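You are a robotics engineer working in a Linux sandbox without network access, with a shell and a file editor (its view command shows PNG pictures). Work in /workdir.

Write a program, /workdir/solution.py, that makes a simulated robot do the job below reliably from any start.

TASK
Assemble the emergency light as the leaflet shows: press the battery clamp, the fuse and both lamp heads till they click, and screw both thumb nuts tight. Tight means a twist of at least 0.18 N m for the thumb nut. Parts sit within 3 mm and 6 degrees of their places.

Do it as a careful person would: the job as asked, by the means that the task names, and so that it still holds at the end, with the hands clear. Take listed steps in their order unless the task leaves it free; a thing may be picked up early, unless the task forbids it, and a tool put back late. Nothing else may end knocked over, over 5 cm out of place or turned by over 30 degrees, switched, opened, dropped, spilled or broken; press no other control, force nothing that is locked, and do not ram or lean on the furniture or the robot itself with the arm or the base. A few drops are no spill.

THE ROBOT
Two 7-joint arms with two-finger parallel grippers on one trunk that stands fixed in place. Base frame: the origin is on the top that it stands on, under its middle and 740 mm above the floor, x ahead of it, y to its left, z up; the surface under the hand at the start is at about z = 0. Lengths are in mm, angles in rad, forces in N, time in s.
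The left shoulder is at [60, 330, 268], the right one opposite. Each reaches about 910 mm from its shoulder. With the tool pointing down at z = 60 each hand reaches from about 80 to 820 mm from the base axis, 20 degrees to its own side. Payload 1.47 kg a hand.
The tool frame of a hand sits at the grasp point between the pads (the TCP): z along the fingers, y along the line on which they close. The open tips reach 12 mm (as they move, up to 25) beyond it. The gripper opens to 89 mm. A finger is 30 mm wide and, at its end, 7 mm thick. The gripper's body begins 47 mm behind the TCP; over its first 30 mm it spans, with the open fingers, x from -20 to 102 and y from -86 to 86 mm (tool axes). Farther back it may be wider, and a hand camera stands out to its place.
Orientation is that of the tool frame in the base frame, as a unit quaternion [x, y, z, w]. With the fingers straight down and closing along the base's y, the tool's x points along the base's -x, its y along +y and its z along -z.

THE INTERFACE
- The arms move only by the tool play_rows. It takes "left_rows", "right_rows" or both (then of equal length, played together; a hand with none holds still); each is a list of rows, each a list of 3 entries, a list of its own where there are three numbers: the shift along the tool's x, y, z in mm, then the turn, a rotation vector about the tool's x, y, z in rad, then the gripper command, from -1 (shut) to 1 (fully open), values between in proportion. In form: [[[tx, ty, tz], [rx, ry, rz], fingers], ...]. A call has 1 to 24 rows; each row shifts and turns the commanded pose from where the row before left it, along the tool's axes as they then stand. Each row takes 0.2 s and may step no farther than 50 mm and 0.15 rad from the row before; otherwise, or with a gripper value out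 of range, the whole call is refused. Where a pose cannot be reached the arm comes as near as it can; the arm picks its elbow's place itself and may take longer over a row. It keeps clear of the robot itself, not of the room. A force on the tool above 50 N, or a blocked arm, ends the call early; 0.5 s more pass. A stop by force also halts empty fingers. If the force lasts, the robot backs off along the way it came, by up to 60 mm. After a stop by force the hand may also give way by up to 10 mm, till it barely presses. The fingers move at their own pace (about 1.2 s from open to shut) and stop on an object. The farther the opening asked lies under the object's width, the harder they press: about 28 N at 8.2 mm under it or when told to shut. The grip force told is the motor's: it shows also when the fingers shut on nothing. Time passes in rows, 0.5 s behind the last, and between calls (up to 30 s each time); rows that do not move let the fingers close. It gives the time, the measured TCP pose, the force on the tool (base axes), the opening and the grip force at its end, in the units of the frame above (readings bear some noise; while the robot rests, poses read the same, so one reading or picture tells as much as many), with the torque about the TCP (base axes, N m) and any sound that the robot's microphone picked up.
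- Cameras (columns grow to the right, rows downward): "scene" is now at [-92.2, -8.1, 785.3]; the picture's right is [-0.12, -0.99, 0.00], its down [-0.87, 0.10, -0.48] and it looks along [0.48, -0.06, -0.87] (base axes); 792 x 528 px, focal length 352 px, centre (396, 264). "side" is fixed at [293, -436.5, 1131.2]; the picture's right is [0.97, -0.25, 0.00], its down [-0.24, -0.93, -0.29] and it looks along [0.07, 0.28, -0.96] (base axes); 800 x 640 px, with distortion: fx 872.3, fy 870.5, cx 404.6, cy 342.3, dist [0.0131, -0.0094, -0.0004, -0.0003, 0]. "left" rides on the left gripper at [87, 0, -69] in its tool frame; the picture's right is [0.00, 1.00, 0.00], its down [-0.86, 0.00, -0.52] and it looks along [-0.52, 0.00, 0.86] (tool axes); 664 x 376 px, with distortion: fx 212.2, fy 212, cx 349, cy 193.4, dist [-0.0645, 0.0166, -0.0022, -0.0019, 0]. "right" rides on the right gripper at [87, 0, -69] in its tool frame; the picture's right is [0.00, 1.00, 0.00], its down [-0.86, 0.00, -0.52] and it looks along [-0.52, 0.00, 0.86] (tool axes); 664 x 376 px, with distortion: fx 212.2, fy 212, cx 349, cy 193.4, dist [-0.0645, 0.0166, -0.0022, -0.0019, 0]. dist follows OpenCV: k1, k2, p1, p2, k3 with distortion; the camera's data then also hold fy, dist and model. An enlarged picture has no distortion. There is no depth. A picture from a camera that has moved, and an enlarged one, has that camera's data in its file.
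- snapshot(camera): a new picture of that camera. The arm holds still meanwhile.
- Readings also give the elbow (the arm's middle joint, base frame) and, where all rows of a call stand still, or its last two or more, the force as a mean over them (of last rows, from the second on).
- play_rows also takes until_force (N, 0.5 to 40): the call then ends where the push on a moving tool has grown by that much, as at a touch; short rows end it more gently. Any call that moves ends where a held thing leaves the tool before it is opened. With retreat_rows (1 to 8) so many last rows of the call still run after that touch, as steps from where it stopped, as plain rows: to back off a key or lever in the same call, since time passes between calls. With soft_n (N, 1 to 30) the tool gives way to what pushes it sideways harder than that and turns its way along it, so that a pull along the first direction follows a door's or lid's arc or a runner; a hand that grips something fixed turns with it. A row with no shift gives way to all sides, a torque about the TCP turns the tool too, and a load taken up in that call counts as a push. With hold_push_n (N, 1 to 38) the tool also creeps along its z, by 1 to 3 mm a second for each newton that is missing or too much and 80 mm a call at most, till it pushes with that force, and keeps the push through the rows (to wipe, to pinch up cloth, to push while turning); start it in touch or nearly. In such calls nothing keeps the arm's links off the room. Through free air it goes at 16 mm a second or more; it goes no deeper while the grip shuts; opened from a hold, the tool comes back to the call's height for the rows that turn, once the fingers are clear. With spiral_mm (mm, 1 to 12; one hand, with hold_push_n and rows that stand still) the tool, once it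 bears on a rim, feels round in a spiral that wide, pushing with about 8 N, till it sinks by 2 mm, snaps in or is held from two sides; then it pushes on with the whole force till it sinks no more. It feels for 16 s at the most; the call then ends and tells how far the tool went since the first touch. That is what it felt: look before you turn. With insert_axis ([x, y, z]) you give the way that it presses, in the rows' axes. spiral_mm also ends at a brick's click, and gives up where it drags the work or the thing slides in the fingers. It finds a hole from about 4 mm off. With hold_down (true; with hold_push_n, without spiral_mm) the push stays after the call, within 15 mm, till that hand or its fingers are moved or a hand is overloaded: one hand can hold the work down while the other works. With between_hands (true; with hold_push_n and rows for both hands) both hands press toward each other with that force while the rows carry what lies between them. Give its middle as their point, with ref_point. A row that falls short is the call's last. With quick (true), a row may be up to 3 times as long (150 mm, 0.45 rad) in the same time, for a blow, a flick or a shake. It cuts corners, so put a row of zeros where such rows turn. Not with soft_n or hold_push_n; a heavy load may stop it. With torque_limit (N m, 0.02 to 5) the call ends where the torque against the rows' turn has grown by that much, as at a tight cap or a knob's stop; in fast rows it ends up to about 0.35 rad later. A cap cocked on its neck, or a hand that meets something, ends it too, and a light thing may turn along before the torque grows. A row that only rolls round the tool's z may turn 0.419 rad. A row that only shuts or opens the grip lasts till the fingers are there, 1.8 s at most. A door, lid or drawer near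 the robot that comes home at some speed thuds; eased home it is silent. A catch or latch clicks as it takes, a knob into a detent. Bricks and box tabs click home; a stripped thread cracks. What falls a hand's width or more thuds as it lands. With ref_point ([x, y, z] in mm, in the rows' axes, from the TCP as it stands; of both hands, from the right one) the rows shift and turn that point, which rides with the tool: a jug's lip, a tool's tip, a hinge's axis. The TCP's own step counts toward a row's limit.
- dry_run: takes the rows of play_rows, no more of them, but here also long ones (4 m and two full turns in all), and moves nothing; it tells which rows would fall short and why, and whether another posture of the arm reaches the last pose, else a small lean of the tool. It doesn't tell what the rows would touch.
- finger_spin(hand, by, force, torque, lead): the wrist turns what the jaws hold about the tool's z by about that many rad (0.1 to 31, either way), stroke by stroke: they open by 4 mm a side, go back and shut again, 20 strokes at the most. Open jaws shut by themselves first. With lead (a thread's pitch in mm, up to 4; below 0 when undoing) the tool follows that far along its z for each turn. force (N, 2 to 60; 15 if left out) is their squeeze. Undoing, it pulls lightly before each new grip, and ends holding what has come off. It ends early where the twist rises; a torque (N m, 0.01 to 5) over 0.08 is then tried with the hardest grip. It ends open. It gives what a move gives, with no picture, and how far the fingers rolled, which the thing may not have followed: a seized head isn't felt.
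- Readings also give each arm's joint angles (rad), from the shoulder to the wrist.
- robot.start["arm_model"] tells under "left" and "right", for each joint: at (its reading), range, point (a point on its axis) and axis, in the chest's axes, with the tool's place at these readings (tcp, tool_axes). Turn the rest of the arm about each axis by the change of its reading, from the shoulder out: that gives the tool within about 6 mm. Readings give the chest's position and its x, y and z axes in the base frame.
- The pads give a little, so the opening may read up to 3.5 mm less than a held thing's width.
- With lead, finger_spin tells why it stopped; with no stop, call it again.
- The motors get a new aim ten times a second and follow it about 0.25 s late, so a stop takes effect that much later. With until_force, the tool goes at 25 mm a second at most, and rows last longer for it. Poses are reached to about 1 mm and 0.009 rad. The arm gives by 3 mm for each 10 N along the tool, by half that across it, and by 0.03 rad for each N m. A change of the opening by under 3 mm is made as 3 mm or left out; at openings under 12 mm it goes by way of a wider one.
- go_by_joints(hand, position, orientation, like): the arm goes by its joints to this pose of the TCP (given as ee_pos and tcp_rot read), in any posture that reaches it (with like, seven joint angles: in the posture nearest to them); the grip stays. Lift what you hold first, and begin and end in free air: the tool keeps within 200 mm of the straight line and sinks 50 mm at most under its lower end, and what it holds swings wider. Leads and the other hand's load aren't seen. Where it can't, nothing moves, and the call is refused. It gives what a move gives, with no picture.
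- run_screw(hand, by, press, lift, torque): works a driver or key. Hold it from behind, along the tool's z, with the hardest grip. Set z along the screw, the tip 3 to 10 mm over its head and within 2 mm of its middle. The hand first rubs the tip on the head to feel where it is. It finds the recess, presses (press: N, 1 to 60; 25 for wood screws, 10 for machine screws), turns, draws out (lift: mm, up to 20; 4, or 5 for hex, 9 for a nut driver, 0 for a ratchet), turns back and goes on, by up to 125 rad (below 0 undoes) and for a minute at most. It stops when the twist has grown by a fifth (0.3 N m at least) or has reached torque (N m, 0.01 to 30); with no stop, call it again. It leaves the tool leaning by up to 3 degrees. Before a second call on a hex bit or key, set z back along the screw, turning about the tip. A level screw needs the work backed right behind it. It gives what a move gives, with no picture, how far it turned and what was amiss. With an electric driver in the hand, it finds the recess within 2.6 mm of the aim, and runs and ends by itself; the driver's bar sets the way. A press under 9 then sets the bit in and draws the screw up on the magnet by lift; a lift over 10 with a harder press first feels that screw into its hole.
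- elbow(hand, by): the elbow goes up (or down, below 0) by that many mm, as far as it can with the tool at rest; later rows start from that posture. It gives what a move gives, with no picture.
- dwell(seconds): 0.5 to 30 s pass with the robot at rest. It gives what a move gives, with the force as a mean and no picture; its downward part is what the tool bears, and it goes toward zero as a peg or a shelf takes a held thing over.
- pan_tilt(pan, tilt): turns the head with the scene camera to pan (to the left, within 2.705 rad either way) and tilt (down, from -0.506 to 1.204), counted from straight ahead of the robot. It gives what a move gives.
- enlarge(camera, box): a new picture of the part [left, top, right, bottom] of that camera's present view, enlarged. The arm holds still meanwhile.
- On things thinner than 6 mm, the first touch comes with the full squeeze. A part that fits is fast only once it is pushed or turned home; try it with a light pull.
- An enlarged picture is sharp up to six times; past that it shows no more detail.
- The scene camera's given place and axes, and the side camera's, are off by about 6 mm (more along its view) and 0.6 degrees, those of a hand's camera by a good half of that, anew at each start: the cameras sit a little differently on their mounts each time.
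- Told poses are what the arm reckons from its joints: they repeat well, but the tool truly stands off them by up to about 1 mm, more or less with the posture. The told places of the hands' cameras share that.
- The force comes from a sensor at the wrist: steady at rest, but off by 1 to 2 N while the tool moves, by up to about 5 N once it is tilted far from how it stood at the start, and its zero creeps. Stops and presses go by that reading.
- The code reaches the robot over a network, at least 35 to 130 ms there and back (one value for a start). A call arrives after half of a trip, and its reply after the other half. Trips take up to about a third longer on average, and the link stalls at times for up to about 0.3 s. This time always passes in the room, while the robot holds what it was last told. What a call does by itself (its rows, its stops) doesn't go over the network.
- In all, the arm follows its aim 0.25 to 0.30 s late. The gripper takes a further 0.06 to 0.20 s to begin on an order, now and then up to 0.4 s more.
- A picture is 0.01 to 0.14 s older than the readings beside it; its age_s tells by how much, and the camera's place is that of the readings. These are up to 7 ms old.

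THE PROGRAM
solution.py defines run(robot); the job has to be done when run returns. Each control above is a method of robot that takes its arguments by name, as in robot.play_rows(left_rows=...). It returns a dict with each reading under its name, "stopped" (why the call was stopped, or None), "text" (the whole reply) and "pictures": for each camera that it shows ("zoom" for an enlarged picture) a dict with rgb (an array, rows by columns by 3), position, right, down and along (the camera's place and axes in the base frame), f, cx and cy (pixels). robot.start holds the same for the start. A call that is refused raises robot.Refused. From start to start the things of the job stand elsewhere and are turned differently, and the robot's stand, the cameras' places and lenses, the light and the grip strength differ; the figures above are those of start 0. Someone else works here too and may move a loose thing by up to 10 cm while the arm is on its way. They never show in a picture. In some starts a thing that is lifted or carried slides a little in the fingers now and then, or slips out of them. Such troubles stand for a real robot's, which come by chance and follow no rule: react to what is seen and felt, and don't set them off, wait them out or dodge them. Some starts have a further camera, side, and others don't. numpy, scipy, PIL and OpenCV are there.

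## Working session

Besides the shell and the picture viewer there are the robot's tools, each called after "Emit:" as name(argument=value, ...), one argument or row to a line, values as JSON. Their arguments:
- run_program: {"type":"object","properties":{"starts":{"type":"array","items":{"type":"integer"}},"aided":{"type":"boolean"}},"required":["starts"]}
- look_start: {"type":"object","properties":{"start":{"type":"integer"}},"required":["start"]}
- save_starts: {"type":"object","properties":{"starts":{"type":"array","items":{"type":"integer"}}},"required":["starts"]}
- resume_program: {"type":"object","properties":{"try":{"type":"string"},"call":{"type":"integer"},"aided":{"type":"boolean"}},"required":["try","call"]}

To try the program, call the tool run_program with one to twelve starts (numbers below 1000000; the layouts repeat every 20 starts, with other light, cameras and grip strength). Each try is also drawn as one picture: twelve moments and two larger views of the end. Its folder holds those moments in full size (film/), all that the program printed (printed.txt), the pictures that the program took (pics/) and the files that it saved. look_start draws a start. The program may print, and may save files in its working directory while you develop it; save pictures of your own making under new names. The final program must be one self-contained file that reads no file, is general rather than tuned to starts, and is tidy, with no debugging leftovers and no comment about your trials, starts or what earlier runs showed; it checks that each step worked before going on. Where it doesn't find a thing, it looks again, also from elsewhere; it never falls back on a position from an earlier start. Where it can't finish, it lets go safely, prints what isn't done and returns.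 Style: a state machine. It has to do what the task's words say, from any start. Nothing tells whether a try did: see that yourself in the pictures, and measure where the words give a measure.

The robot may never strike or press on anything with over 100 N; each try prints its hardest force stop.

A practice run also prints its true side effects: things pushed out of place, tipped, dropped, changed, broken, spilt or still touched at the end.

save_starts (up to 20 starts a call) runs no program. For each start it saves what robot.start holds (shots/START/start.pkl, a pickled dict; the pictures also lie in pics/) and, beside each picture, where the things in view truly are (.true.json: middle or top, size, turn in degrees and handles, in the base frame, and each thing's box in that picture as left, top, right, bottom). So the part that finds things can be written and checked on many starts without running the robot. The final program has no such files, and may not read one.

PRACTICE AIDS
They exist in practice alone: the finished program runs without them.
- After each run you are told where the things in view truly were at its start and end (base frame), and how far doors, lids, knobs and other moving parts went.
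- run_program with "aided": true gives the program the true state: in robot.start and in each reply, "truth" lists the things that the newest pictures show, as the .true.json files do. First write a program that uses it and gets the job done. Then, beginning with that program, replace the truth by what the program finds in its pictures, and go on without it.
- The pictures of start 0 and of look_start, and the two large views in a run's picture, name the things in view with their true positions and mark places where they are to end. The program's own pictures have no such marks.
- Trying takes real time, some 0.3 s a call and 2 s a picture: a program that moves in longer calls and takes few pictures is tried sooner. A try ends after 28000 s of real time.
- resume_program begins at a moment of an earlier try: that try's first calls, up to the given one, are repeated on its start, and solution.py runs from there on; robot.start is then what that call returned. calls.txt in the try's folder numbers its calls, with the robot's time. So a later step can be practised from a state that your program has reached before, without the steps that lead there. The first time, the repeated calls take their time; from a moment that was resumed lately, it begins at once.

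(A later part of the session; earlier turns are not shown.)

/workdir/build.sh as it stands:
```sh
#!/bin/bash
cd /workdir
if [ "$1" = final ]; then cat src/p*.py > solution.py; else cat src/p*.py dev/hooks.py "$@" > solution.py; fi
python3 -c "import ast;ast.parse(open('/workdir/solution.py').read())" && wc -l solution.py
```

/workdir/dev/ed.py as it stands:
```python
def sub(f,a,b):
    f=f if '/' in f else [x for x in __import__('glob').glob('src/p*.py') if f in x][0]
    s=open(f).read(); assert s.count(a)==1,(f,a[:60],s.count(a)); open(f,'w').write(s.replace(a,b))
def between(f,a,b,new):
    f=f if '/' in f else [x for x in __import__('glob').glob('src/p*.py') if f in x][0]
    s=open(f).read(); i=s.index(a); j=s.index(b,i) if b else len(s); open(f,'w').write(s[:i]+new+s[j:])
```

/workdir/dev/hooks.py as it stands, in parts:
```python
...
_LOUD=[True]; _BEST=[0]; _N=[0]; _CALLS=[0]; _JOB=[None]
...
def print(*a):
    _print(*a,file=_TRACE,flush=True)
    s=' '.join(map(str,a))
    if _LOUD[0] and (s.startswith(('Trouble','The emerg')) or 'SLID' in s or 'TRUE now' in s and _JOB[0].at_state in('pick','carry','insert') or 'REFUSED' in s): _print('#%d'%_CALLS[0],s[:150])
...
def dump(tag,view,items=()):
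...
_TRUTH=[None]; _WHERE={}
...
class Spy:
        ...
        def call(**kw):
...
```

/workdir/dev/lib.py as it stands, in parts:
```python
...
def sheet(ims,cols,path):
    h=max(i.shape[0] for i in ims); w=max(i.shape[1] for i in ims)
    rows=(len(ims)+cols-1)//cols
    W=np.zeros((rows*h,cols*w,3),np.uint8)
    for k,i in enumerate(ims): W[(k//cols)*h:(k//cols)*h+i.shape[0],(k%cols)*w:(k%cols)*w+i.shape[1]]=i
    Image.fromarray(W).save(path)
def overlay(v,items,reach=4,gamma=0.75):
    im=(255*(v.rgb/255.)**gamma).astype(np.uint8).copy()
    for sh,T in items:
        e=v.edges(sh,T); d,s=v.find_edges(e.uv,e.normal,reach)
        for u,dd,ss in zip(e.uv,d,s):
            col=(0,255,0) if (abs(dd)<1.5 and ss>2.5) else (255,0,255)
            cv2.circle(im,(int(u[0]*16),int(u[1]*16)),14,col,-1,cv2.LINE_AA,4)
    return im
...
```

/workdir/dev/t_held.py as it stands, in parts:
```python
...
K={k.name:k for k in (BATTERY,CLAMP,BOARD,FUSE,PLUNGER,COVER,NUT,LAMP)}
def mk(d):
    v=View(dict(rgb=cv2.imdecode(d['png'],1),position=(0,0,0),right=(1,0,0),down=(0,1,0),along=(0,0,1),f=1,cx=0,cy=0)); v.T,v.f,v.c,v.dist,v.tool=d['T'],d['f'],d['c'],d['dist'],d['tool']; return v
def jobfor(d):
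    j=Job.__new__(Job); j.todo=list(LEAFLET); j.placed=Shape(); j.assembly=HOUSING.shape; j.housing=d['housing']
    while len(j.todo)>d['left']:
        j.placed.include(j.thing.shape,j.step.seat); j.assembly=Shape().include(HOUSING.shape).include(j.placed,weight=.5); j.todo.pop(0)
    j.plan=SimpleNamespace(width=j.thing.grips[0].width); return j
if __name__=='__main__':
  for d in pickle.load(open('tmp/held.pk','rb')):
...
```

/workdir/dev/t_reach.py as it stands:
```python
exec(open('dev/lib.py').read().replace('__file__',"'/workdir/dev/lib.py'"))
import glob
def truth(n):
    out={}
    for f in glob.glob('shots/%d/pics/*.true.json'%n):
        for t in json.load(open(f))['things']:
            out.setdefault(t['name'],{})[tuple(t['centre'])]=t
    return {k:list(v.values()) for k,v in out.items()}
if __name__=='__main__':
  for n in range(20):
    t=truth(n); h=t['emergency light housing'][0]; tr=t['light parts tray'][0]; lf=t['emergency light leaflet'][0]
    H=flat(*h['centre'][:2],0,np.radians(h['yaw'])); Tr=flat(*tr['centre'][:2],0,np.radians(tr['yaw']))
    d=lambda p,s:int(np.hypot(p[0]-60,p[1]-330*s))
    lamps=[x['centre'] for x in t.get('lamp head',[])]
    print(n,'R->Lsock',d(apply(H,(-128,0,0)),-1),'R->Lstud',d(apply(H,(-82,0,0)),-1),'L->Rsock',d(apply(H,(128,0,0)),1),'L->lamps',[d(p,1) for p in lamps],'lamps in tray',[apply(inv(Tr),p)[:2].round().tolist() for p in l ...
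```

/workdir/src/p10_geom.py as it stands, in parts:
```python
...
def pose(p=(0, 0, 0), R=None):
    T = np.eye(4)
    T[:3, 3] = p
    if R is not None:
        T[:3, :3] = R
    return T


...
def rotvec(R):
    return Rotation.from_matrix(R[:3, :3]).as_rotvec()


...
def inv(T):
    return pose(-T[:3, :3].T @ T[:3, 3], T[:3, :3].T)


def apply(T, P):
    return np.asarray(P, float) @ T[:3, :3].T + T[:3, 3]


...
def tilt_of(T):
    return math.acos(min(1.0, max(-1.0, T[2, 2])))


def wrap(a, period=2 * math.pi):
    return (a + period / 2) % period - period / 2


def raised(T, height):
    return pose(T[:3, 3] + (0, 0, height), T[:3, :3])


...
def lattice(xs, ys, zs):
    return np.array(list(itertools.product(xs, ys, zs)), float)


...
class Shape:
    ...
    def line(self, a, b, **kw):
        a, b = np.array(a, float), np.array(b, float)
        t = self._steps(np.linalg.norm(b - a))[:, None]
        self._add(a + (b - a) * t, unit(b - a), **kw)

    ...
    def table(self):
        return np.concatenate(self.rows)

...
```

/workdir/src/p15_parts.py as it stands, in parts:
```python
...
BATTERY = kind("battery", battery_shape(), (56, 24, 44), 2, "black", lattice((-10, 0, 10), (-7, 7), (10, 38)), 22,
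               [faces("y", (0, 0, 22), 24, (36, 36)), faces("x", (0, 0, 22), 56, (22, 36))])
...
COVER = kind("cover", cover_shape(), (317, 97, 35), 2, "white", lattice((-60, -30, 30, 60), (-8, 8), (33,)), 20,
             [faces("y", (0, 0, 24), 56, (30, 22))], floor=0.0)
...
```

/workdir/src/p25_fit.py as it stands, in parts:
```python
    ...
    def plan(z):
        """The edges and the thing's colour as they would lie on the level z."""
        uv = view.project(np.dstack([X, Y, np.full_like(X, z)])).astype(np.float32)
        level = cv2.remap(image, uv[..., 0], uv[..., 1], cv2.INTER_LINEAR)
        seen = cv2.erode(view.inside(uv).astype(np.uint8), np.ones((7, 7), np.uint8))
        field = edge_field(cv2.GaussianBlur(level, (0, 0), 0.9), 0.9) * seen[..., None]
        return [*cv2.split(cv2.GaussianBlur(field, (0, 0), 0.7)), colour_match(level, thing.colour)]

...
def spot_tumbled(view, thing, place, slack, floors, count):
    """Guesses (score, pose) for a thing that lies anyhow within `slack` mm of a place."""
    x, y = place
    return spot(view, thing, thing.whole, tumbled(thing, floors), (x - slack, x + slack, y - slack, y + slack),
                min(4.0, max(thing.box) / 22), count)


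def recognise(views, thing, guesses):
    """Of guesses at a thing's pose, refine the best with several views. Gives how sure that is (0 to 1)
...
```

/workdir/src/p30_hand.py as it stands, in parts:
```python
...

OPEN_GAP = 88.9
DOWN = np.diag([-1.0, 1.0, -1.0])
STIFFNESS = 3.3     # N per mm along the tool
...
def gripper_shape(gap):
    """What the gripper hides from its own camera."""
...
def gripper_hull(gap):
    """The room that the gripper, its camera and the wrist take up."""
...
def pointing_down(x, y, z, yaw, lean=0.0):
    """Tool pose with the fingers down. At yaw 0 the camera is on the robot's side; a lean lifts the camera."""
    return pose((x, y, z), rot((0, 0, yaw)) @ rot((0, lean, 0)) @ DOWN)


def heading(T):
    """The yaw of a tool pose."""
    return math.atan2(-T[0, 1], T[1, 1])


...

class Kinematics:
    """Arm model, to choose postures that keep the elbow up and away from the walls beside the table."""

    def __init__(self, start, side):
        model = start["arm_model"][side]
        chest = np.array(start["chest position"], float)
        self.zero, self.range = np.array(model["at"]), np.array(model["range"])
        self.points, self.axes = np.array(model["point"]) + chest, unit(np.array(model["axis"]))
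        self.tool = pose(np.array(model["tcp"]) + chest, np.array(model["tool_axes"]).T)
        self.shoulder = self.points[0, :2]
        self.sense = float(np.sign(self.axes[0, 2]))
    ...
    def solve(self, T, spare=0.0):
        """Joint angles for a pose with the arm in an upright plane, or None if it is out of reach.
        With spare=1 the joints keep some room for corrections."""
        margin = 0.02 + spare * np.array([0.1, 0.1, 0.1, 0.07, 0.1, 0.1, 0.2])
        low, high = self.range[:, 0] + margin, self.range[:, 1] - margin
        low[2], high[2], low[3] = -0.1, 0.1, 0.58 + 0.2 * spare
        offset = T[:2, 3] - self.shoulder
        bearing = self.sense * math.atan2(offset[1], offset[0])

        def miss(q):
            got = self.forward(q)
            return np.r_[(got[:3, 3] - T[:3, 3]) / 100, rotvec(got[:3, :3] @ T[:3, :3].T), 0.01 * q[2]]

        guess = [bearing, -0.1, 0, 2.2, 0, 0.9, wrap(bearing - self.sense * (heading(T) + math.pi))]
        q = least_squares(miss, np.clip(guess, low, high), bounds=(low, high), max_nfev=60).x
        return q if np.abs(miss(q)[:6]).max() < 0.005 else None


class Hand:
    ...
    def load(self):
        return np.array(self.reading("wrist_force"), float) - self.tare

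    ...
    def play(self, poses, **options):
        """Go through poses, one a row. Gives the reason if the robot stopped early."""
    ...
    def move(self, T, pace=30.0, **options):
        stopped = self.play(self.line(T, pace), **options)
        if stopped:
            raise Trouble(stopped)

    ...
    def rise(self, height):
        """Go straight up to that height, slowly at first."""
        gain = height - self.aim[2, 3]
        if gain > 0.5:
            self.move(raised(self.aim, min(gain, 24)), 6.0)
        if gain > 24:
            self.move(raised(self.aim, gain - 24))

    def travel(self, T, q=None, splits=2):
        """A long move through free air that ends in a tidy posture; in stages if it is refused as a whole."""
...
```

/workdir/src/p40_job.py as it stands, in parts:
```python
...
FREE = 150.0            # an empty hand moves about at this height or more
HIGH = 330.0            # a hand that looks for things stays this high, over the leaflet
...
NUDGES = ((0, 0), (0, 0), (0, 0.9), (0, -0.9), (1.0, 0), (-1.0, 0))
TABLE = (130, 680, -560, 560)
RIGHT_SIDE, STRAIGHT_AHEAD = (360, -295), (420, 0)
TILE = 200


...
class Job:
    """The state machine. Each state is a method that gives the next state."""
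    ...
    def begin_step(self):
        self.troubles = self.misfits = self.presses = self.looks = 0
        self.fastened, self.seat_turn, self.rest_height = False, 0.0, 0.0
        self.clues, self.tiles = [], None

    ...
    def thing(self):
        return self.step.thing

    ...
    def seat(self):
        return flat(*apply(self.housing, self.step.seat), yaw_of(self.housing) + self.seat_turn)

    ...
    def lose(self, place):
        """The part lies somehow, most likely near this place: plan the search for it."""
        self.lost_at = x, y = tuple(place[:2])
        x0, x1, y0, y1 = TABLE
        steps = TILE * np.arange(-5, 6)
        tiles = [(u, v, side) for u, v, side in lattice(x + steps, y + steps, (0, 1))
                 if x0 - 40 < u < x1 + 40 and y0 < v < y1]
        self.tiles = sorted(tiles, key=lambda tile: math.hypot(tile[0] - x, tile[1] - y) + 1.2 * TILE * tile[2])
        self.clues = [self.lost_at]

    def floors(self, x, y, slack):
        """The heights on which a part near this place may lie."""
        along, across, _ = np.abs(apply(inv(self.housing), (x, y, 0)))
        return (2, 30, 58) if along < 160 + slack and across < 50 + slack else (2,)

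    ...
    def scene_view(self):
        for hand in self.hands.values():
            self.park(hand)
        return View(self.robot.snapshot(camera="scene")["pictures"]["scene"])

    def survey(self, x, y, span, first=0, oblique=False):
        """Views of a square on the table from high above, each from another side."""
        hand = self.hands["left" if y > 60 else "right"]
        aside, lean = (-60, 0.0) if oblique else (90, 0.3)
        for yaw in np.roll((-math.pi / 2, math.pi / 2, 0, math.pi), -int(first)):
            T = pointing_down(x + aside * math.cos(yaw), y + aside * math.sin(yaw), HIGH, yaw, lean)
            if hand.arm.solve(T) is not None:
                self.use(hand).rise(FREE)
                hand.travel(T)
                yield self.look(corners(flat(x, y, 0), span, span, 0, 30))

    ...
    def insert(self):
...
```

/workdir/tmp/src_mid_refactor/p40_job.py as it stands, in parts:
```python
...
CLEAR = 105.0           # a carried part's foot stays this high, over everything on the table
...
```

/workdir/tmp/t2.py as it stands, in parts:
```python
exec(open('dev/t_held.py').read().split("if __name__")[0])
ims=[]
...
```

View /workdir/tmp/s.png

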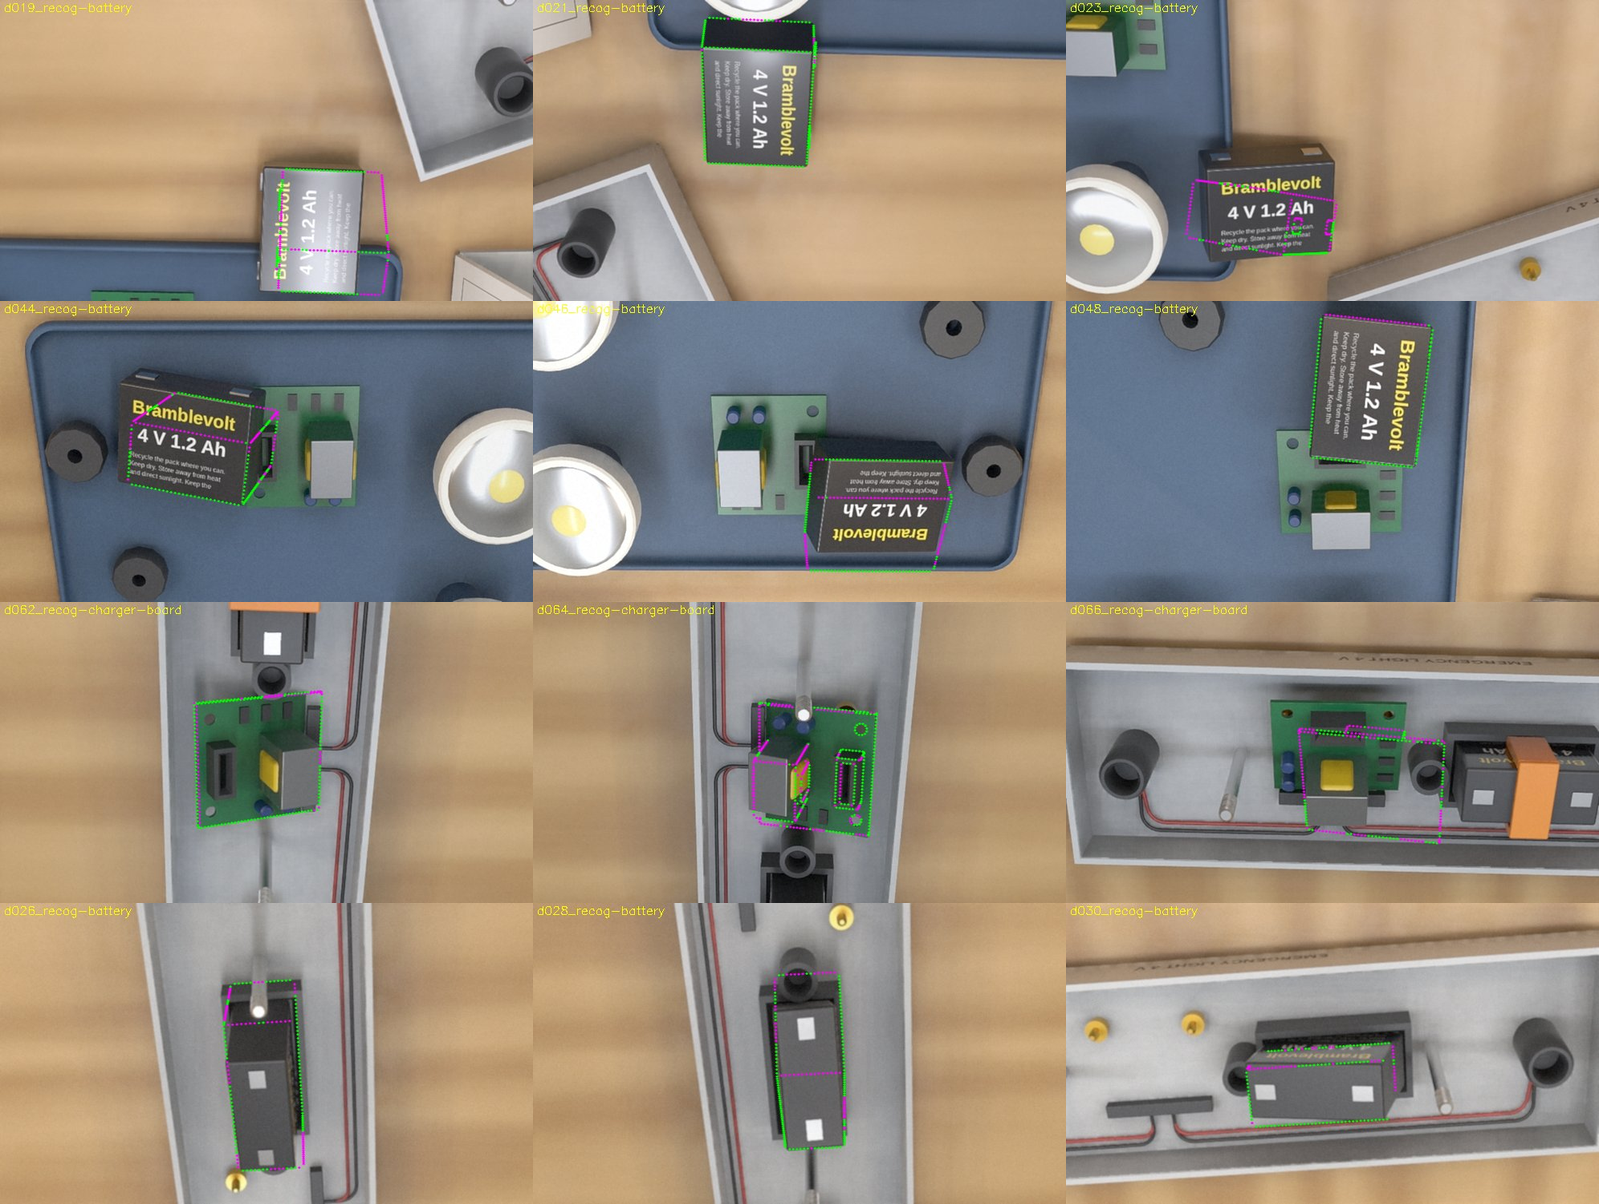

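```bash
cd /workdir && python3 - <<'E'
import sys; sys.path.insert(0,'dev')
from ed import *
sub('hand','''class Kinematics:
    """Arm model, to choose postures that keep the elbow up and away from the walls beside the table."""
''','''def within_walls(tool):
    wrist = apply(tool, (0, 0, -315)) + lattice((-70, 70), (-70, 70), (0,))
    x, y, _ = np.r_[apply(tool, gripper_hull(OPEN_GAP).points), wrist].T
    return x.max() < ROOM[1] and ROOM[2] < y.min() and y.max() < ROOM[3]


class Kinematics:
    """Arm model, to choose postures that keep the elbow up and away from the walls beside the table."""
''')
sub('hand','''        margin = 0.02 + spare''','''        if not within_walls(T):
            return None
        margin = 0.02 + spare''')
sub('hand','''OPEN_GAP = 88.9
''','''ROOM = (130, 680, -575, 640)    # the part of the table (x from, to, y from, to) that is clear of the walls
OPEN_GAP = 88.9
''')
s=open('src/p40_job.py').read()
s=s.replace("TABLE = (130, 680, -560, 560)\n","").replace("TABLE","ROOM")
open('src/p40_job.py','w').write(s)
sub('job','''if x0 - 40 < u < x1 + 40 and y0 < v < y1]''','''if x0 - 40 < u < x1 and y0 < v < y1]''')
sub('job','''            T = pointing_down(x + aside * math.cos(yaw), y + aside * math.sin(yaw), HIGH, yaw, lean)
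''','''            place = np.clip((x + aside * math.cos(yaw), y + aside * math.sin(yaw)), *LOOKOUT)
            T = pointing_down(*place, HIGH, yaw, lean)
''')
sub('job','''TILE = 200
''','''LOOKOUT = ((200, -440), (540, 480))     # corners of the space from which a hand looks for things
TILE = 200
''')
E
cat > dev/dataexp.py <<'E'


# ======== experiment: drop parts and record views of them
import random as _random
_LOUD[0]=False
def run(robot):
    job=Job(Spy(robot)); _JOB[0]=job
    rng=_random.Random(int(abs(robot.start['left_ee_pos'][0]*10+robot.start['pictures']['scene']['position'][0]*100)))
    carry=job.carry; log=[]; first=rng.choice([0,0,0,1,2,3,4,6])
    def things():
        tr=_TRUTH[0]; return tr['things'] if isinstance(tr,dict) else tr
    def pack(v): return dict(png=cv2.imencode('.png',v.rgb)[1],T=v.T,f=v.f,c=v.c,dist=v.dist,tool=getattr(v,'tool',None),gap=job.hand.gap)
    def drop():
        k=10-len(job.todo)
        if k<first: return carry()
        th,hand=job.thing,job.hand; phase=rng.choice(['lift','travel','travel','travel','seat'])
        job.scene_known=[t for t in things()]
        def letgo(): hand.fingers=2*max(12.5,job.plan.width+5)/OPEN_GAP-1
        top=raised(hand.aim,CLEAR-(hand.aim@job.held)[2,3]); over=raised(job.goal,CLEAR-job.seat[2,3]); came=job.part[:3,3]
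        if phase=='travel' and abs(wrap(heading(top)-heading(over)))>1.2: over=pose(over[:3,3],top[:3,:3])
        if th is COVER and k>first: phase='lift'
        if phase=='lift':
            hand.move(raised(hand.aim,rng.uniform(40,100))); letgo(); hand.play([hand.aim])
        elif phase=='travel':
            hand.move(top); way=hand.line(over,40.); n=rng.randrange(0,max(2,len(way)-6)); rows=[]; way=[hand.aim]+way
            for i,(a,b) in enumerate(zip(way,way[1:])):
                if i==n: letgo()
                s=inv(a)@b; rows.append([s[:3,3].tolist(),rotvec(s).tolist(),hand.fingers])
            rows=rows[:min(24,n+4)]; hand.call('play_rows',**{hand.side+'_rows':rows}); hand.aim=hand.pose
        else:
            hand.move(top); hand.travel(over); letgo(); hand.play([hand.aim])
        at=(hand.pose@job.held)[:3,3]; job.held=None; hand.rise(FREE)
        scene=job.scene_view(); c=[t for t in things() if th.name.split()[-1] in t['name'] and not(th is BATTERY and 'clamp' in t['name'])]
        if len(c)>1: c.sort(key=lambda t:-min(np.linalg.norm(np.array(t['centre'])-o) for o in seen.get(t['name'],[np.zeros(3)])))
        everything=things()
        for t in everything: seen.setdefault(t['name'],[]).append(np.array(t['centre']))
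        if c:
            t=c[0]; x,y=np.array(t['centre'][:2])+[rng.uniform(-12,12),rng.uniform(-12,12)]
            wide=[pack(v) for v in itertools.islice(job.survey(at[0],at[1],300+max(th.box)),2)]
            views=[pack(v) for v in job.survey(x,y,max(th.box)+70,oblique=True)]
            _pickle.dump(dict(name=th.name,true=t,all=everything,at=at,came=came,clue=(x,y),housing=job.housing,placed=first,left=len(job.todo),wide=wide,views=views,scene=pack(scene)),open('drop%d.pk'%k,'wb'))
            log.append('%s:%s:%d:%d'%(th.name.split()[-1],phase,math.dist(at[:2],t['centre'][:2]),t['tilt']))
        else: log.append(th.name+':gone')
        job.todo.pop(0); job.begin_step(); return job.resume
    seen={}
    def noting():
        if not seen:
            job.scene_view()
            for t in things(): seen.setdefault(t['name'],[]).append(np.array(t['centre']))
        return find()
    find=job.find; noting.__name__='find'; job.find=noting
    def skip(): job.todo.pop(0); job.begin_step(); return job.resume
    job.search=job.salvage=skip
    drop.__name__='carry'; job.carry=drop
    job.run()
    _print(' '.join(log))
E
./build.sh dev/dataexp.py; python3 dev/t_plan.py | cut -c1-150 | grep -c NONE
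```

```text
1902 solution.py
0
```

Emit:
run_program(
  starts=[1,2,3,4,5,7,10,14],
  aided=true,
)

```text
start 1: the program ran to its end; ended at 689 s after 461 calls; force stops 0; side effects: none; picture: runs/014_start1/film.png
truly, at the start (base frame, mm): emergency light housing middle [496.0, 26.0, 37.0], turned -89.0 degrees; backup battery middle [362.0, -310.0, 26.0], turned -98.0 degrees; charger board middle [374.0, -221.0, 18.0], turned -98.0 degrees; test plunger middle [429.0, -390.0, 29.0], turned -98.0 degrees; light cover middle [383.0, 265.0, 18.0], turned -5.0 degrees; battery clamp middle [351.0, -386.0, 20.0], turned -98.0 degrees; blade fuse middle [281.0, -345.0, 14.0], turned -98.0 degrees; thumb nut middle [301.0, -201.0, 11.0], turned -98.0 degrees; lamp head middle [452.0, -227.0, 33.0], turned -98.0 degrees; thumb nut middle [292.0, -270.0, 11.0], turned -98.0 degrees; lamp head middle [440.0, -311.0, 33.0], turned -98.0 degrees; emergency light leaflet middle [630.0, -373.0, 133.0], turned -91.0 degrees; light parts tray middle [369.0, -296.0, 10.0], turned -98.0 degrees
truly, at the end (base frame, mm): emergency light housing middle [496.0, 26.0, 37.0], turned -89.0 degrees; backup battery middle [495.0, 66.0, 28.0], turned -89.0 degrees; charger board middle [496.0, -16.0, 26.0], turned -89.0 degrees; test plunger middle [486.0, -175.0, 6.0], turned -99.0 degrees; light cover middle [384.0, 272.0, 18.0], turned -5.0 degrees; battery clamp middle [495.0, 66.0, 38.0], turned -89.0 degrees; blade fuse middle [333.0, -232.0, 7.0], turned -115.0 degrees; thumb nut middle [301.0, -201.0, 11.0], turned -102.0 degrees; lamp head middle [508.0, -119.0, 45.0], turned -72.0 degrees; thumb nut middle [383.0, -228.0, 11.0],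 turned -100.0 degrees; lamp head middle [441.0, -311.0, 33.0], turned -101.0 degrees; light parts tray middle [369.0, -296.0, 10.0], turned -98.0 degrees; emergency light leaflet middle [630.0, -373.0, 133.0], turned -91.0 degrees
fuse:travel:195:90 plunger:travel:99:90 cover:lift:7:0 nut:lift:0:0 nut:travel:76:0 head:travel:135:69 head:lift:0:0

start 2: the program ran to its end; ended at 706 s after 436 calls; force stops 0; side effects: none; picture: runs/014_start2/film.png
truly, at the start (base frame, mm): emergency light housing middle [490.0, 79.0, 37.0], turned -70.0 degrees; backup battery middle [374.0, -268.0, 26.0], turned -91.0 degrees; charger board middle [375.0, -178.0, 18.0], turned -91.0 degrees; test plunger middle [451.0, -339.0, 29.0], turned -91.0 degrees; light cover middle [393.0, 348.0, 18.0], turned 11.0 degrees; battery clamp middle [372.0, -345.0, 20.0], turned -91.0 degrees; blade fuse middle [298.0, -311.0, 14.0], turned -91.0 degrees; thumb nut middle [300.0, -166.0, 11.0], turned -91.0 degrees; lamp head middle [453.0, -174.0, 33.0], turned -91.0 degrees; thumb nut middle [299.0, -236.0, 11.0], turned -91.0 degrees; lamp head middle [452.0, -259.0, 33.0], turned -91.0 degrees; light parts tray middle [379.0, -253.0, 10.0], turned -91.0 degrees; emergency light leaflet middle [628.0, -336.0, 133.0], turned -88.0 degrees
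truly, at the end (base frame, mm): emergency light housing middle [490.0, 79.0, 37.0], turned -69.0 degrees; backup battery middle [471.0, -87.0, 12.0], turned -62.0 degrees; charger board middle [374.0, -238.0, 18.0], turned -97.0 degrees; test plunger middle [450.0, -339.0, 29.0], turned -95.0 degrees; light cover middle [394.0, 349.0, 18.0], turned 11.0 degrees; battery clamp middle [476.0, 117.0, 39.0], turned -74.0 degrees; blade fuse middle [297.0, -312.0, 14.0], turned -91.0 degrees; thumb nut middle [461.0, 156.0, 72.0], turned -67.0 degrees; lamp head middle [406.0, -122.0, 23.0], turned 154.0 degrees; thumb nut middle [330.0, -205.0, 11.0], turned -88.0 degrees; lamp head middle [486.0, -169.0, 33.0], turned -82.0 degrees; light parts tray middle [379.0, -253.0, 10.0], turned -91.0 degrees; emergency light leaflet middle [628.0, -336.0, 133.0], turned -88.0 degrees
battery:travel:102:90 clamp:seat:0:0 board:lift:0:0 fuse:lift:0:0 plunger:lift:0:0 cover:lift:1:0 nut:seat:0:0 nut:travel:111:0 head:travel:117:80 head:travel:109:0

start 3: the program ran to its end; ended at 683 s after 400 calls; force stops 0; side effects: none; picture: runs/014_start3/film.png
truly, at the start (base frame, mm): emergency light housing middle [498.0, 77.0, 37.0], turned -96.0 degrees; backup battery middle [361.0, -259.0, 26.0], turned -96.0 degrees; charger board middle [371.0, -169.0, 18.0], turned -96.0 degrees; test plunger middle [430.0, -337.0, 29.0], turned -96.0 degrees; light cover middle [400.0, 349.0, 18.0], turned 6.0 degrees; battery clamp middle [352.0, -335.0, 20.0], turned -96.0 degrees; blade fuse middle [281.0, -295.0, 14.0], turned -96.0 degrees; thumb nut middle [297.0, -151.0, 11.0], turned -96.0 degrees; lamp head middle [449.0, -173.0, 33.0], turned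 -96.0 degrees; thumb nut middle [289.0, -221.0, 11.0], turned -96.0 degrees; lamp head middle [439.0, -258.0, 33.0], turned -96.0 degrees; light parts tray middle [367.0, -245.0, 10.0], turned -96.0 degrees; emergency light leaflet middle [623.0, -314.0, 133.0], turned -91.0 degrees
truly, at the end (base frame, mm): emergency light housing middle [498.0, 77.0, 37.0], turned -96.0 degrees; backup battery middle [415.0, -149.0, 30.0], turned -84.0 degrees; charger board middle [368.0, -170.0, 18.0], turned -96.0 degrees; test plunger middle [472.0, -110.0, 11.0], turned 35.0 degrees; light cover middle [399.0, 347.0, 18.0], turned 5.0 degrees; battery clamp middle [345.0, -317.0, 20.0], turned -75.0 degrees; blade fuse middle [308.0, -266.0, 7.0], turned -95.0 degrees; thumb nut middle [430.0, -85.0, 7.0], turned 110.0 degrees; lamp head middle [451.0, -171.0, 34.0], turned -93.0 degrees; thumb nut middle [280.0, -218.0, 11.0], turned -98.0 degrees; lamp head middle [441.0, -197.0, 21.0], turned -74.0 degrees; light parts tray middle [367.0, -243.0, 10.0], turned -96.0 degrees; emergency light leaflet middle [623.0, -314.0, 133.0], turned -91.0 degrees
battery:travel:109:173 clamp:travel:117:0 fuse:travel:124:90 plunger:travel:84:106 nut:travel:101:0 nut:lift:9:0 head:travel:91:64

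start 4: the program ran to its end; ended at 753 s after 446 calls; force stops 0; side effects: none; picture: runs/014_start4/film.png
truly, at the start (base frame, mm): emergency light housing middle [506.0, 73.0, 37.0], turned -96.0 degrees; backup battery middle [365.0, -270.0, 26.0], turned -97.0 degrees; charger board middle [377.0, -180.0, 18.0], turned -97.0 degrees; test plunger middle [434.0, -349.0, 29.0], turned -97.0 degrees; light cover middle [387.0, 333.0, 18.0], turned 11.0 degrees; battery clamp middle [355.0, -346.0, 20.0], turned -97.0 degrees; blade fuse middle [285.0, -305.0, 14.0], turned -97.0 degrees; thumb nut middle [304.0, -161.0, 11.0], turned -97.0 degrees; lamp head middle [455.0, -185.0, 33.0], turned -97.0 degrees; thumb nut middle [295.0, -230.0, 11.0], turned -97.0 degrees; lamp head middle [444.0, -270.0, 33.0], turned -97.0 degrees; light parts tray middle [372.0, -256.0, 10.0], turned -97.0 degrees; emergency light leaflet middle [634.0, -330.0, 133.0], turned -90.0 degrees
truly, at the end (base frame, mm): 
battery:travel:234:0 clamp:travel:346:0 board:lift:2:0 fuse:travel:279:0 plunger:travel:322:0 cover:lift:1:0 nut:travel:126:0 nut:travel:182:0 head:travel:130:0 head:travel:109:0

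start 5: the program ran to its end; ended at 674 s after 400 calls; force stops 0; side effects: none; picture: runs/014_start5/film.png
truly, at the start (base frame, mm): emergency light housing middle [496.0, 66.0, 37.0], turned -83.0 degrees; backup battery middle [369.0, -266.0, 26.0], turned -94.0 degrees; charger board middle [375.0, -176.0, 18.0], turned -94.0 degrees; test plunger middle [442.0, -341.0, 29.0], turned -94.0 degrees; light cover middle [409.0, 320.0, 18.0], turned -3.0 degrees; battery clamp middle [364.0, -342.0, 20.0], turned -94.0 degrees; blade fuse middle [291.0, -305.0, 14.0], turned -94.0 degrees; thumb nut middle [301.0, -161.0, 11.0], turned -94.0 degrees; lamp head middle [453.0, -176.0, 33.0], turned -94.0 degrees; thumb nut middle [296.0, -231.0, 11.0], turned -94.0 degrees; lamp head middle [447.0, -261.0, 33.0], turned -94.0 degrees; light parts tray middle [375.0, -251.0, 10.0], turned -94.0 degrees; emergency light leaflet middle [622.0, -320.0, 133.0], turned -90.0 degrees
truly, at the end (base frame, mm): emergency light housing middle [496.0, 66.0, 37.0], turned -83.0 degrees; backup battery middle [369.0, -266.0, 26.0], turned -96.0 degrees; charger board middle [393.0, -138.0, 30.0], turned -95.0 degrees; test plunger middle [442.0, -341.0, 29.0], turned -99.0 degrees; light cover middle [411.0, 317.0, 18.0], turned -1.0 degrees; battery clamp middle [427.0, -147.0, 12.0], turned -17.0 degrees; blade fuse middle [291.0, -305.0, 14.0], turned -93.0 degrees; thumb nut middle [487.0, 147.0, 72.0], turned -94.0 degrees; lamp head middle [453.0, -155.0, 33.0], turned -95.0 degrees; thumb nut middle [333.0, -158.0, 11.0], turned -87.0 degrees; lamp head middle [447.0, -261.0, 33.0], turned -95.0 degrees; light parts tray middle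 [375.0, -251.0, 10.0], turned -94.0 degrees; emergency light leaflet middle [622.0, -320.0, 133.0], turned -90.0 degrees
clamp:travel:156:90 board:travel:125:15 fuse:lift:0:0 plunger:lift:1:0 cover:lift:3:0 nut:seat:0:0 nut:travel:159:180 head:travel:102:0 head:lift:105:0

start 7: the program ran to its end; ended at 702 s after 418 calls; force stops 0; side effects: none; picture: runs/014_start7/film.png
truly, at the start (base frame, mm): emergency light housing middle [491.0, -13.0, 37.0], turned -98.0 degrees; backup battery middle [363.0, -350.0, 26.0], turned -92.0 degrees; charger board middle [367.0, -260.0, 18.0], turned -92.0 degrees; test plunger middle [438.0, -424.0, 29.0], turned -92.0 degrees; light cover middle [385.0, 253.0, 18.0], turned -16.0 degrees; battery clamp middle [360.0, -427.0, 20.0], turned -92.0 degrees; blade fuse middle [286.0, -392.0, 14.0], turned -92.0 degrees; thumb nut middle [292.0, -247.0, 11.0], turned -92.0 degrees; lamp head middle [445.0, -259.0, 33.0], turned -92.0 degrees; thumb nut middle [289.0, -317.0, 11.0], turned -92.0 degrees; lamp head middle [441.0, -344.0, 33.0], turned -92.0 degrees; emergency light leaflet middle [611.0, -447.0, 133.0], turned -91.0 degrees; light parts tray middle [368.0, -336.0, 10.0], turned -92.0 degrees
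truly, at the end (base frame, mm): emergency light housing middle [491.0, -13.0, 37.0], turned -98.0 degrees; backup battery middle [363.0, -350.0, 26.0], turned -91.0 degrees; charger board middle [367.0, -261.0, 18.0], turned -91.0 degrees; test plunger middle [438.0, -424.0, 29.0], turned -95.0 degrees; light cover middle [386.0, 256.0, 18.0], turned -16.0 degrees; battery clamp middle [358.0, -400.0, 20.0], turned -90.0 degrees; blade fuse middle [450.0, -193.0, 3.0], turned -54.0 degrees; thumb nut middle [292.0, -247.0, 11.0], turned -94.0 degrees; lamp head middle [489.0, -210.0, 23.0], turned 14.0 degrees; thumb nut middle [380.0, -219.0, 15.0], turned -5.0 degrees; lamp head middle [441.0, -344.0, 33.0], turned -93.0 degrees; light parts tray middle [368.0, -336.0, 10.0], turned -92.0 degrees; emergency light leaflet middle [611.0, -447.0, 133.0], turned -91.0 degrees
battery:lift:0:0 clamp:travel:146:0 board:lift:0:0 fuse:travel:115:90 plunger:lift:1:0 cover:lift:4:0 nut:lift:0:0 nut:travel:94:159 head:travel:112:81 head:lift:142:81

start 10: the program ran to its end; ended at 654 s after 421 calls; force stops 0; side effects: none; picture: runs/014_start10/film.png
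truly, at the start (base frame, mm): emergency light housing middle [504.0, 30.0, 37.0], turned -96.0 degrees; backup battery middle [385.0, -305.0, 26.0], turned -90.0 degrees; charger board middle [385.0, -215.0, 18.0], turned -90.0 degrees; test plunger middle [463.0, -375.0, 29.0], turned -90.0 degrees; light cover middle [410.0, 280.0, 18.0], turned -7.0 degrees; battery clamp middle [385.0, -382.0, 20.0], turned -90.0 degrees; blade fuse middle [310.0, -350.0, 14.0], turned -90.0 degrees; thumb nut middle [310.0, -205.0, 11.0], turned -90.0 degrees; lamp head middle [463.0, -210.0, 33.0], turned -90.0 degrees; thumb nut middle [310.0, -275.0, 11.0], turned -90.0 degrees; lamp head middle [463.0, -295.0, 33.0], turned -90.0 degrees; light parts tray middle [390.0, -290.0, 10.0], turned -90.0 degrees; emergency light leaflet middle [631.0, -389.0, 133.0], turned -90.0 degrees
truly, at the end (base frame, mm): emergency light housing middle [504.0, 30.0, 37.0], turned -96.0 degrees; backup battery middle [421.0, -186.0, 35.0], turned 85.0 degrees; charger board middle [384.0, -216.0, 18.0], turned -88.0 degrees; test plunger middle [475.0, -349.0, 10.0], turned -165.0 degrees; light cover middle [410.0, 280.0, 18.0], turned -9.0 degrees; battery clamp middle [398.0, -332.0, 20.0], turned -89.0 degrees; blade fuse middle [310.0, -350.0, 14.0], turned -90.0 degrees; thumb nut middle [396.0, -185.0, 13.0], turned -130.0 degrees; lamp head middle [463.0, -211.0, 33.0], turned -82.0 degrees; thumb nut middle [290.0, 219.0, 7.0], turned -104.0 degrees; lamp head middle [479.0, -280.0, 22.0], turned -84.0 degrees; light parts tray middle [390.0, -290.0, 10.0], turned -90.0 degrees; emergency light leaflet middle [631.0, -389.0, 133.0], turned -90.0 degrees
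battery:travel:161:100 clamp:travel:117:0 fuse:lift:0:0 plunger:travel:132:90 cover:lift:0:0 nut:travel:149:15 nut:travel:347:180 head:travel:127:60

start 14: the program ran to its end; ended at 721 s after 470 calls; force stops 0; side effects: none; picture: runs/014_start14/film.png
truly, at the start (base frame, mm): emergency light housing middle [505.0, 81.0, 37.0], turned -103.0 degrees; backup battery middle [362.0, -263.0, 26.0], turned -84.0 degrees; charger board middle [353.0, -173.0, 18.0], turned -84.0 degrees; test plunger middle [447.0, -324.0, 29.0], turned -84.0 degrees; light cover middle [392.0, 327.0, 18.0], turned -3.0 degrees; battery clamp middle [370.0, -339.0, 20.0], turned -84.0 degrees; blade fuse middle [292.0, -316.0, 14.0], turned -84.0 degrees; thumb nut middle [277.0, -171.0, 11.0], turned -84.0 degrees; lamp head middle [430.0, -160.0, 33.0], turned -84.0 degrees; thumb nut middle [285.0, -241.0, 11.0], turned -84.0 degrees; lamp head middle [439.0, -245.0, 33.0], turned -84.0 degrees; light parts tray middle [366.0, -247.0, 10.0], turned -84.0 degrees; emergency light leaflet middle [621.0, -321.0, 133.0], turned -88.0 degrees
truly, at the end (base frame, mm): emergency light housing middle [505.0, 81.0, 37.0], turned -103.0 degrees; backup battery middle [514.0, 119.0, 28.0], turned -103.0 degrees; charger board middle [496.0, 40.0, 26.0], turned -103.0 degrees; test plunger middle [496.0, -39.0, 12.0], turned 160.0 degrees; light cover middle [392.0, 325.0, 18.0], turned -3.0 degrees; battery clamp middle [514.0, 120.0, 38.0], turned -103.0 degrees; blade fuse middle [278.0, -65.0, 3.0], turned -156.0 degrees; thumb nut middle [248.0, -175.0, 15.0], turned -81.0 degrees; lamp head middle [534.0, 205.0, 55.0], turned -95.0 degrees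; thumb nut middle [284.0, -240.0, 11.0], turned -81.0 degrees; lamp head middle [421.0, -260.0, 21.0], turned -87.0 degrees; light parts tray middle [366.0, -247.0, 10.0], turned -84.0 degrees; emergency light leaflet middle [621.0, -321.0, 133.0], turned -88.0 degrees
fuse:travel:179:90 plunger:travel:90:90 cover:lift:1:0 nut:lift:29:156 nut:lift:0:0 head:seat:0:0 head:travel:129:64
```

```bash
cd /workdir; ls runs/014_start4/pics | grep scene | tail -3; ls runs/014_start*/drop*.pk | wc -l; python3 - <<'E'
from PIL import Image
import glob
a=sorted(glob.glob('/workdir/runs/014_start4/pics/*scene.png'))[-1]; b=sorted(glob.glob('/workdir/runs/014_start10/pics/*scene.png'))[-1]
W=Image.new('RGB',(792*2,528))
for i,f in enumerate((a,b)): W.paste(Image.open(f).convert('RGB'),(i*792,0))
W.save('/workdir/tmp/s.png')
E
grep -c TRUE runs/014_start4/trace.txt; grep -c '"truth": \[\]' runs/014_start4/log.jsonl
```

```text
432_scene.png
470_scene.json
470_scene.png
68
0
399
```

View /workdir/tmp/s.png

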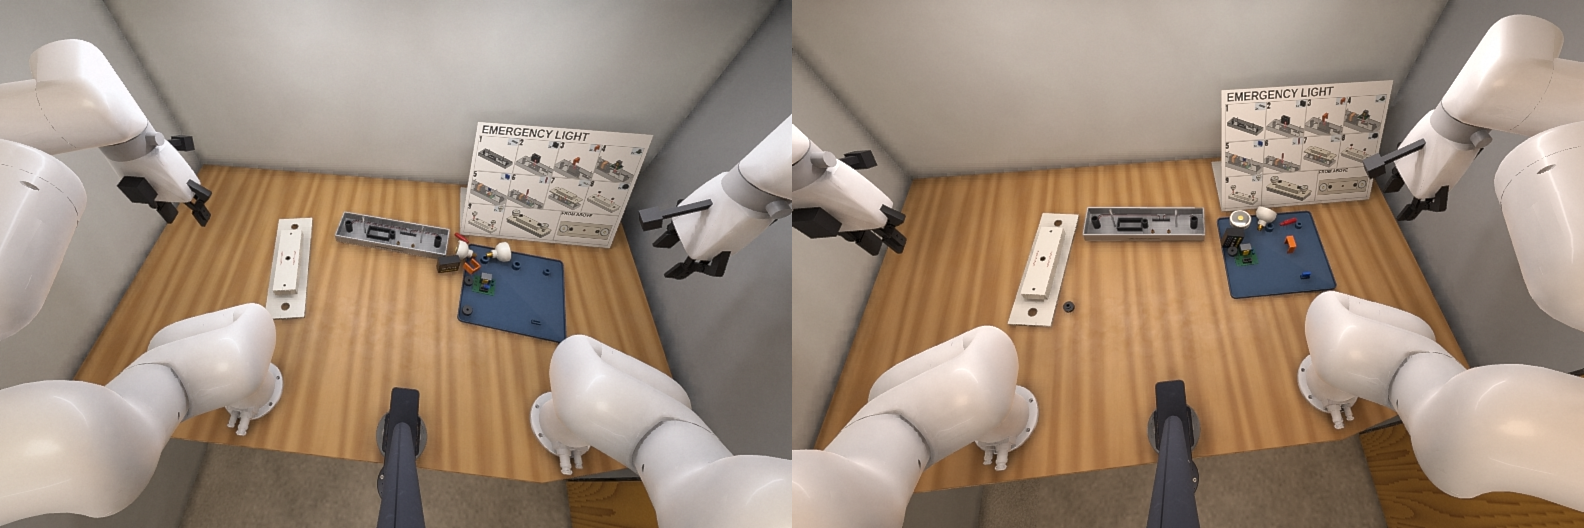

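```bash
cd /workdir && cat > dev/t_recog.py <<'E'
import os; os.environ['OMP_NUM_THREADS']=os.environ['OPENBLAS_NUM_THREADS']='1'
exec(open('dev/t_held.py').read().split("if __name__")[0])
cv2.setNumThreads(1)
if os.path.exists('tmp/new_recog.py'): exec(open('tmp/new_recog.py').read())
def samples():
    out=[]
    for f in sorted(glob.glob('runs/01[4-9]_*/drop*.pk')):
        if '014_start4/' in f: continue
        d=pickle.load(open(f,'rb')); d['id']=f.split('/')[1].replace('_start','.')+'.'+f[-4]; d['true']=(d['true']['centre'],d['true']['tilt'],d['true']['yaw']); d['left']=10-d['placed']; out.append(d)
    for f in sorted(glob.glob('runs/01[3-9]_*/recog*.pk')+glob.glob('runs/02*/recog*.pk')):
        d=pickle.load(open(f,'rb'))
        if len(d['views'])<3 or not d['true'] or any(o['true']==d['true'][0] for o in out): continue
        d['true']=d['true'][0]; d['clue']=np.array(d['true'][0][:2])+(7,-9); d['id']=f.split('/')[1].replace('_start','.')+'.'+f[-6:-3]; out.append(d)
    return out
def setup(d,n=3):
    j=jobfor(d); views=[mk(v) for v in d['views'][:n]]
    for v,p in zip(views,d['views']): v.blockers=[(gripper_shape(p['gap']),v.tool),(j.assembly,j.housing)]
    return j,views
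def one(a):
    d,name=a; j,views=setup(d); th=K[name]; t0=time.process_time(); x,y=d['clue']
    sure,T=examine(views,th,(x,y),j.floors(x,y,30))
    c=apply(T,th.middle); err=np.linalg.norm(c-d['true'][0]); dt=abs(math.degrees(tilt_of(T))-d['true'][1])
    ok=err<3.5 and dt<7
    os.makedirs('tmp/rec',exist_ok=True)
    sheet([overlay(v,[(th.whole,T)]) for v in views],3,'tmp/rec/%s%s.jpg'%(d['id'],'' if name==d['name'] else 'neg'))
    return dict(id=d['id'],name=name,pos=name==d['name'],sure=sure,err=err,dt=dt,ok=ok,tilt=d['true'][1],t=time.process_time()-t0,T=T,n=len(views))
if __name__=='__main__':
    from multiprocessing import Pool
    S=samples(); args=sys.argv[1:]
    if 'neg' in args:
        names=[n for n in K if n!='cover']; jobs=[]
        for i,d in enumerate(S):
            near=lambda n:any(n.split()[-1] in t['name'] and math.dist(t['centre'][:2],d['clue'])<85 and not(n=='battery' and 'clamp' in t['name']) for t in d['all'])
            if 'all' in d and d['name']!='cover':
                c=[n for n in names[i%7:]+names[:i%7] if not near(n)]
                if c: jobs.append((d,c[0]))
        jobs=jobs[::1]
    else: jobs=[(d,d['name']) for d in S if not args or d['id'] in args or d['name'].split()[-1] in args]
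    R=Pool(2).map(one,jobs,1); pickle.dump(R,open('tmp/rec_%s.pk'%('neg' if 'neg' in args else 'pos'),'wb'))
    for n in K:
        r=[x for x in R if x['name']==n]
        if r: print(n,'%.0fs:'%np.mean([x['t'] for x in r]),' '.join('%.2f'%x['sure']+('' if x['ok'] or not x['pos'] and x['sure']<0.5 else '[%s e%.0f dt%.0f/%d]'%(x['id'],x['err'],x['dt'],x['tilt'])) for x in r))
    print('ok',sum(x['ok'] for x in R),'of',len(R))
E
cat > tmp/new_recog.py <<'E'
def examine(views,thing,place,floors):
    guesses=[]
    for view in views: guesses+=spot_tumbled(view,thing,place,30,floors,1 if thing.turns else 2)
    return recognise(views,thing,guesses)
E
time python3 dev/t_recog.py
```

```text
battery 8s: 0.63[014.10.0 e4 dt6/100] 0.44[014.2.0 e11 dt19/90] 0.42[014.3.0 e5 dt7/173] 0.42[014.7.0 e6 dt166/0] 0.89 0.94 0.88[013.13.042 e2 dt179/0] 0.47[013.13.050 e5 dt16/90] 0.57[013.13.065 e4 dt169/0] 0.67[013.18.030 e2 dt150/14] 0.49[013.2.023 e15 dt21/90] 0.52[013.6.048 e7 dt17/90]
battery clamp 8s: 0.91 0.92 0.89 0.76 0.92 0.85 0.94
charger board 15s: 0.88 0.35[014.5.2 e17 dt159/15] 0.89 0.58[013.9.066 e28 dt131/23]
fuse 10s: 0.83 0.94 0.76[014.14.3 e4 dt1/90] 0.96 0.94 0.92 0.71
test plunger 3s: 0.70 0.79 0.80 0.63 0.81 0.58 0.75
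cover 2s: 0.81 0.87 0.86 0.86 0.78 0.83
thumb nut 3s: 0.95 0.96 0.88 0.65 0.75 0.86 0.85 0.92 0.93 0.91 0.87 0.73 0.91 0.81
lamp head 3s: 0.68 0.99 0.77 0.95 0.70 0.75 0.97 0.96[014.3.9 e30 dt56/64] 0.97 0.98 0.64 0.63
ok 55 of 69
real	3m31.208s
user	6m23.262s
sys	0m2.376s
```

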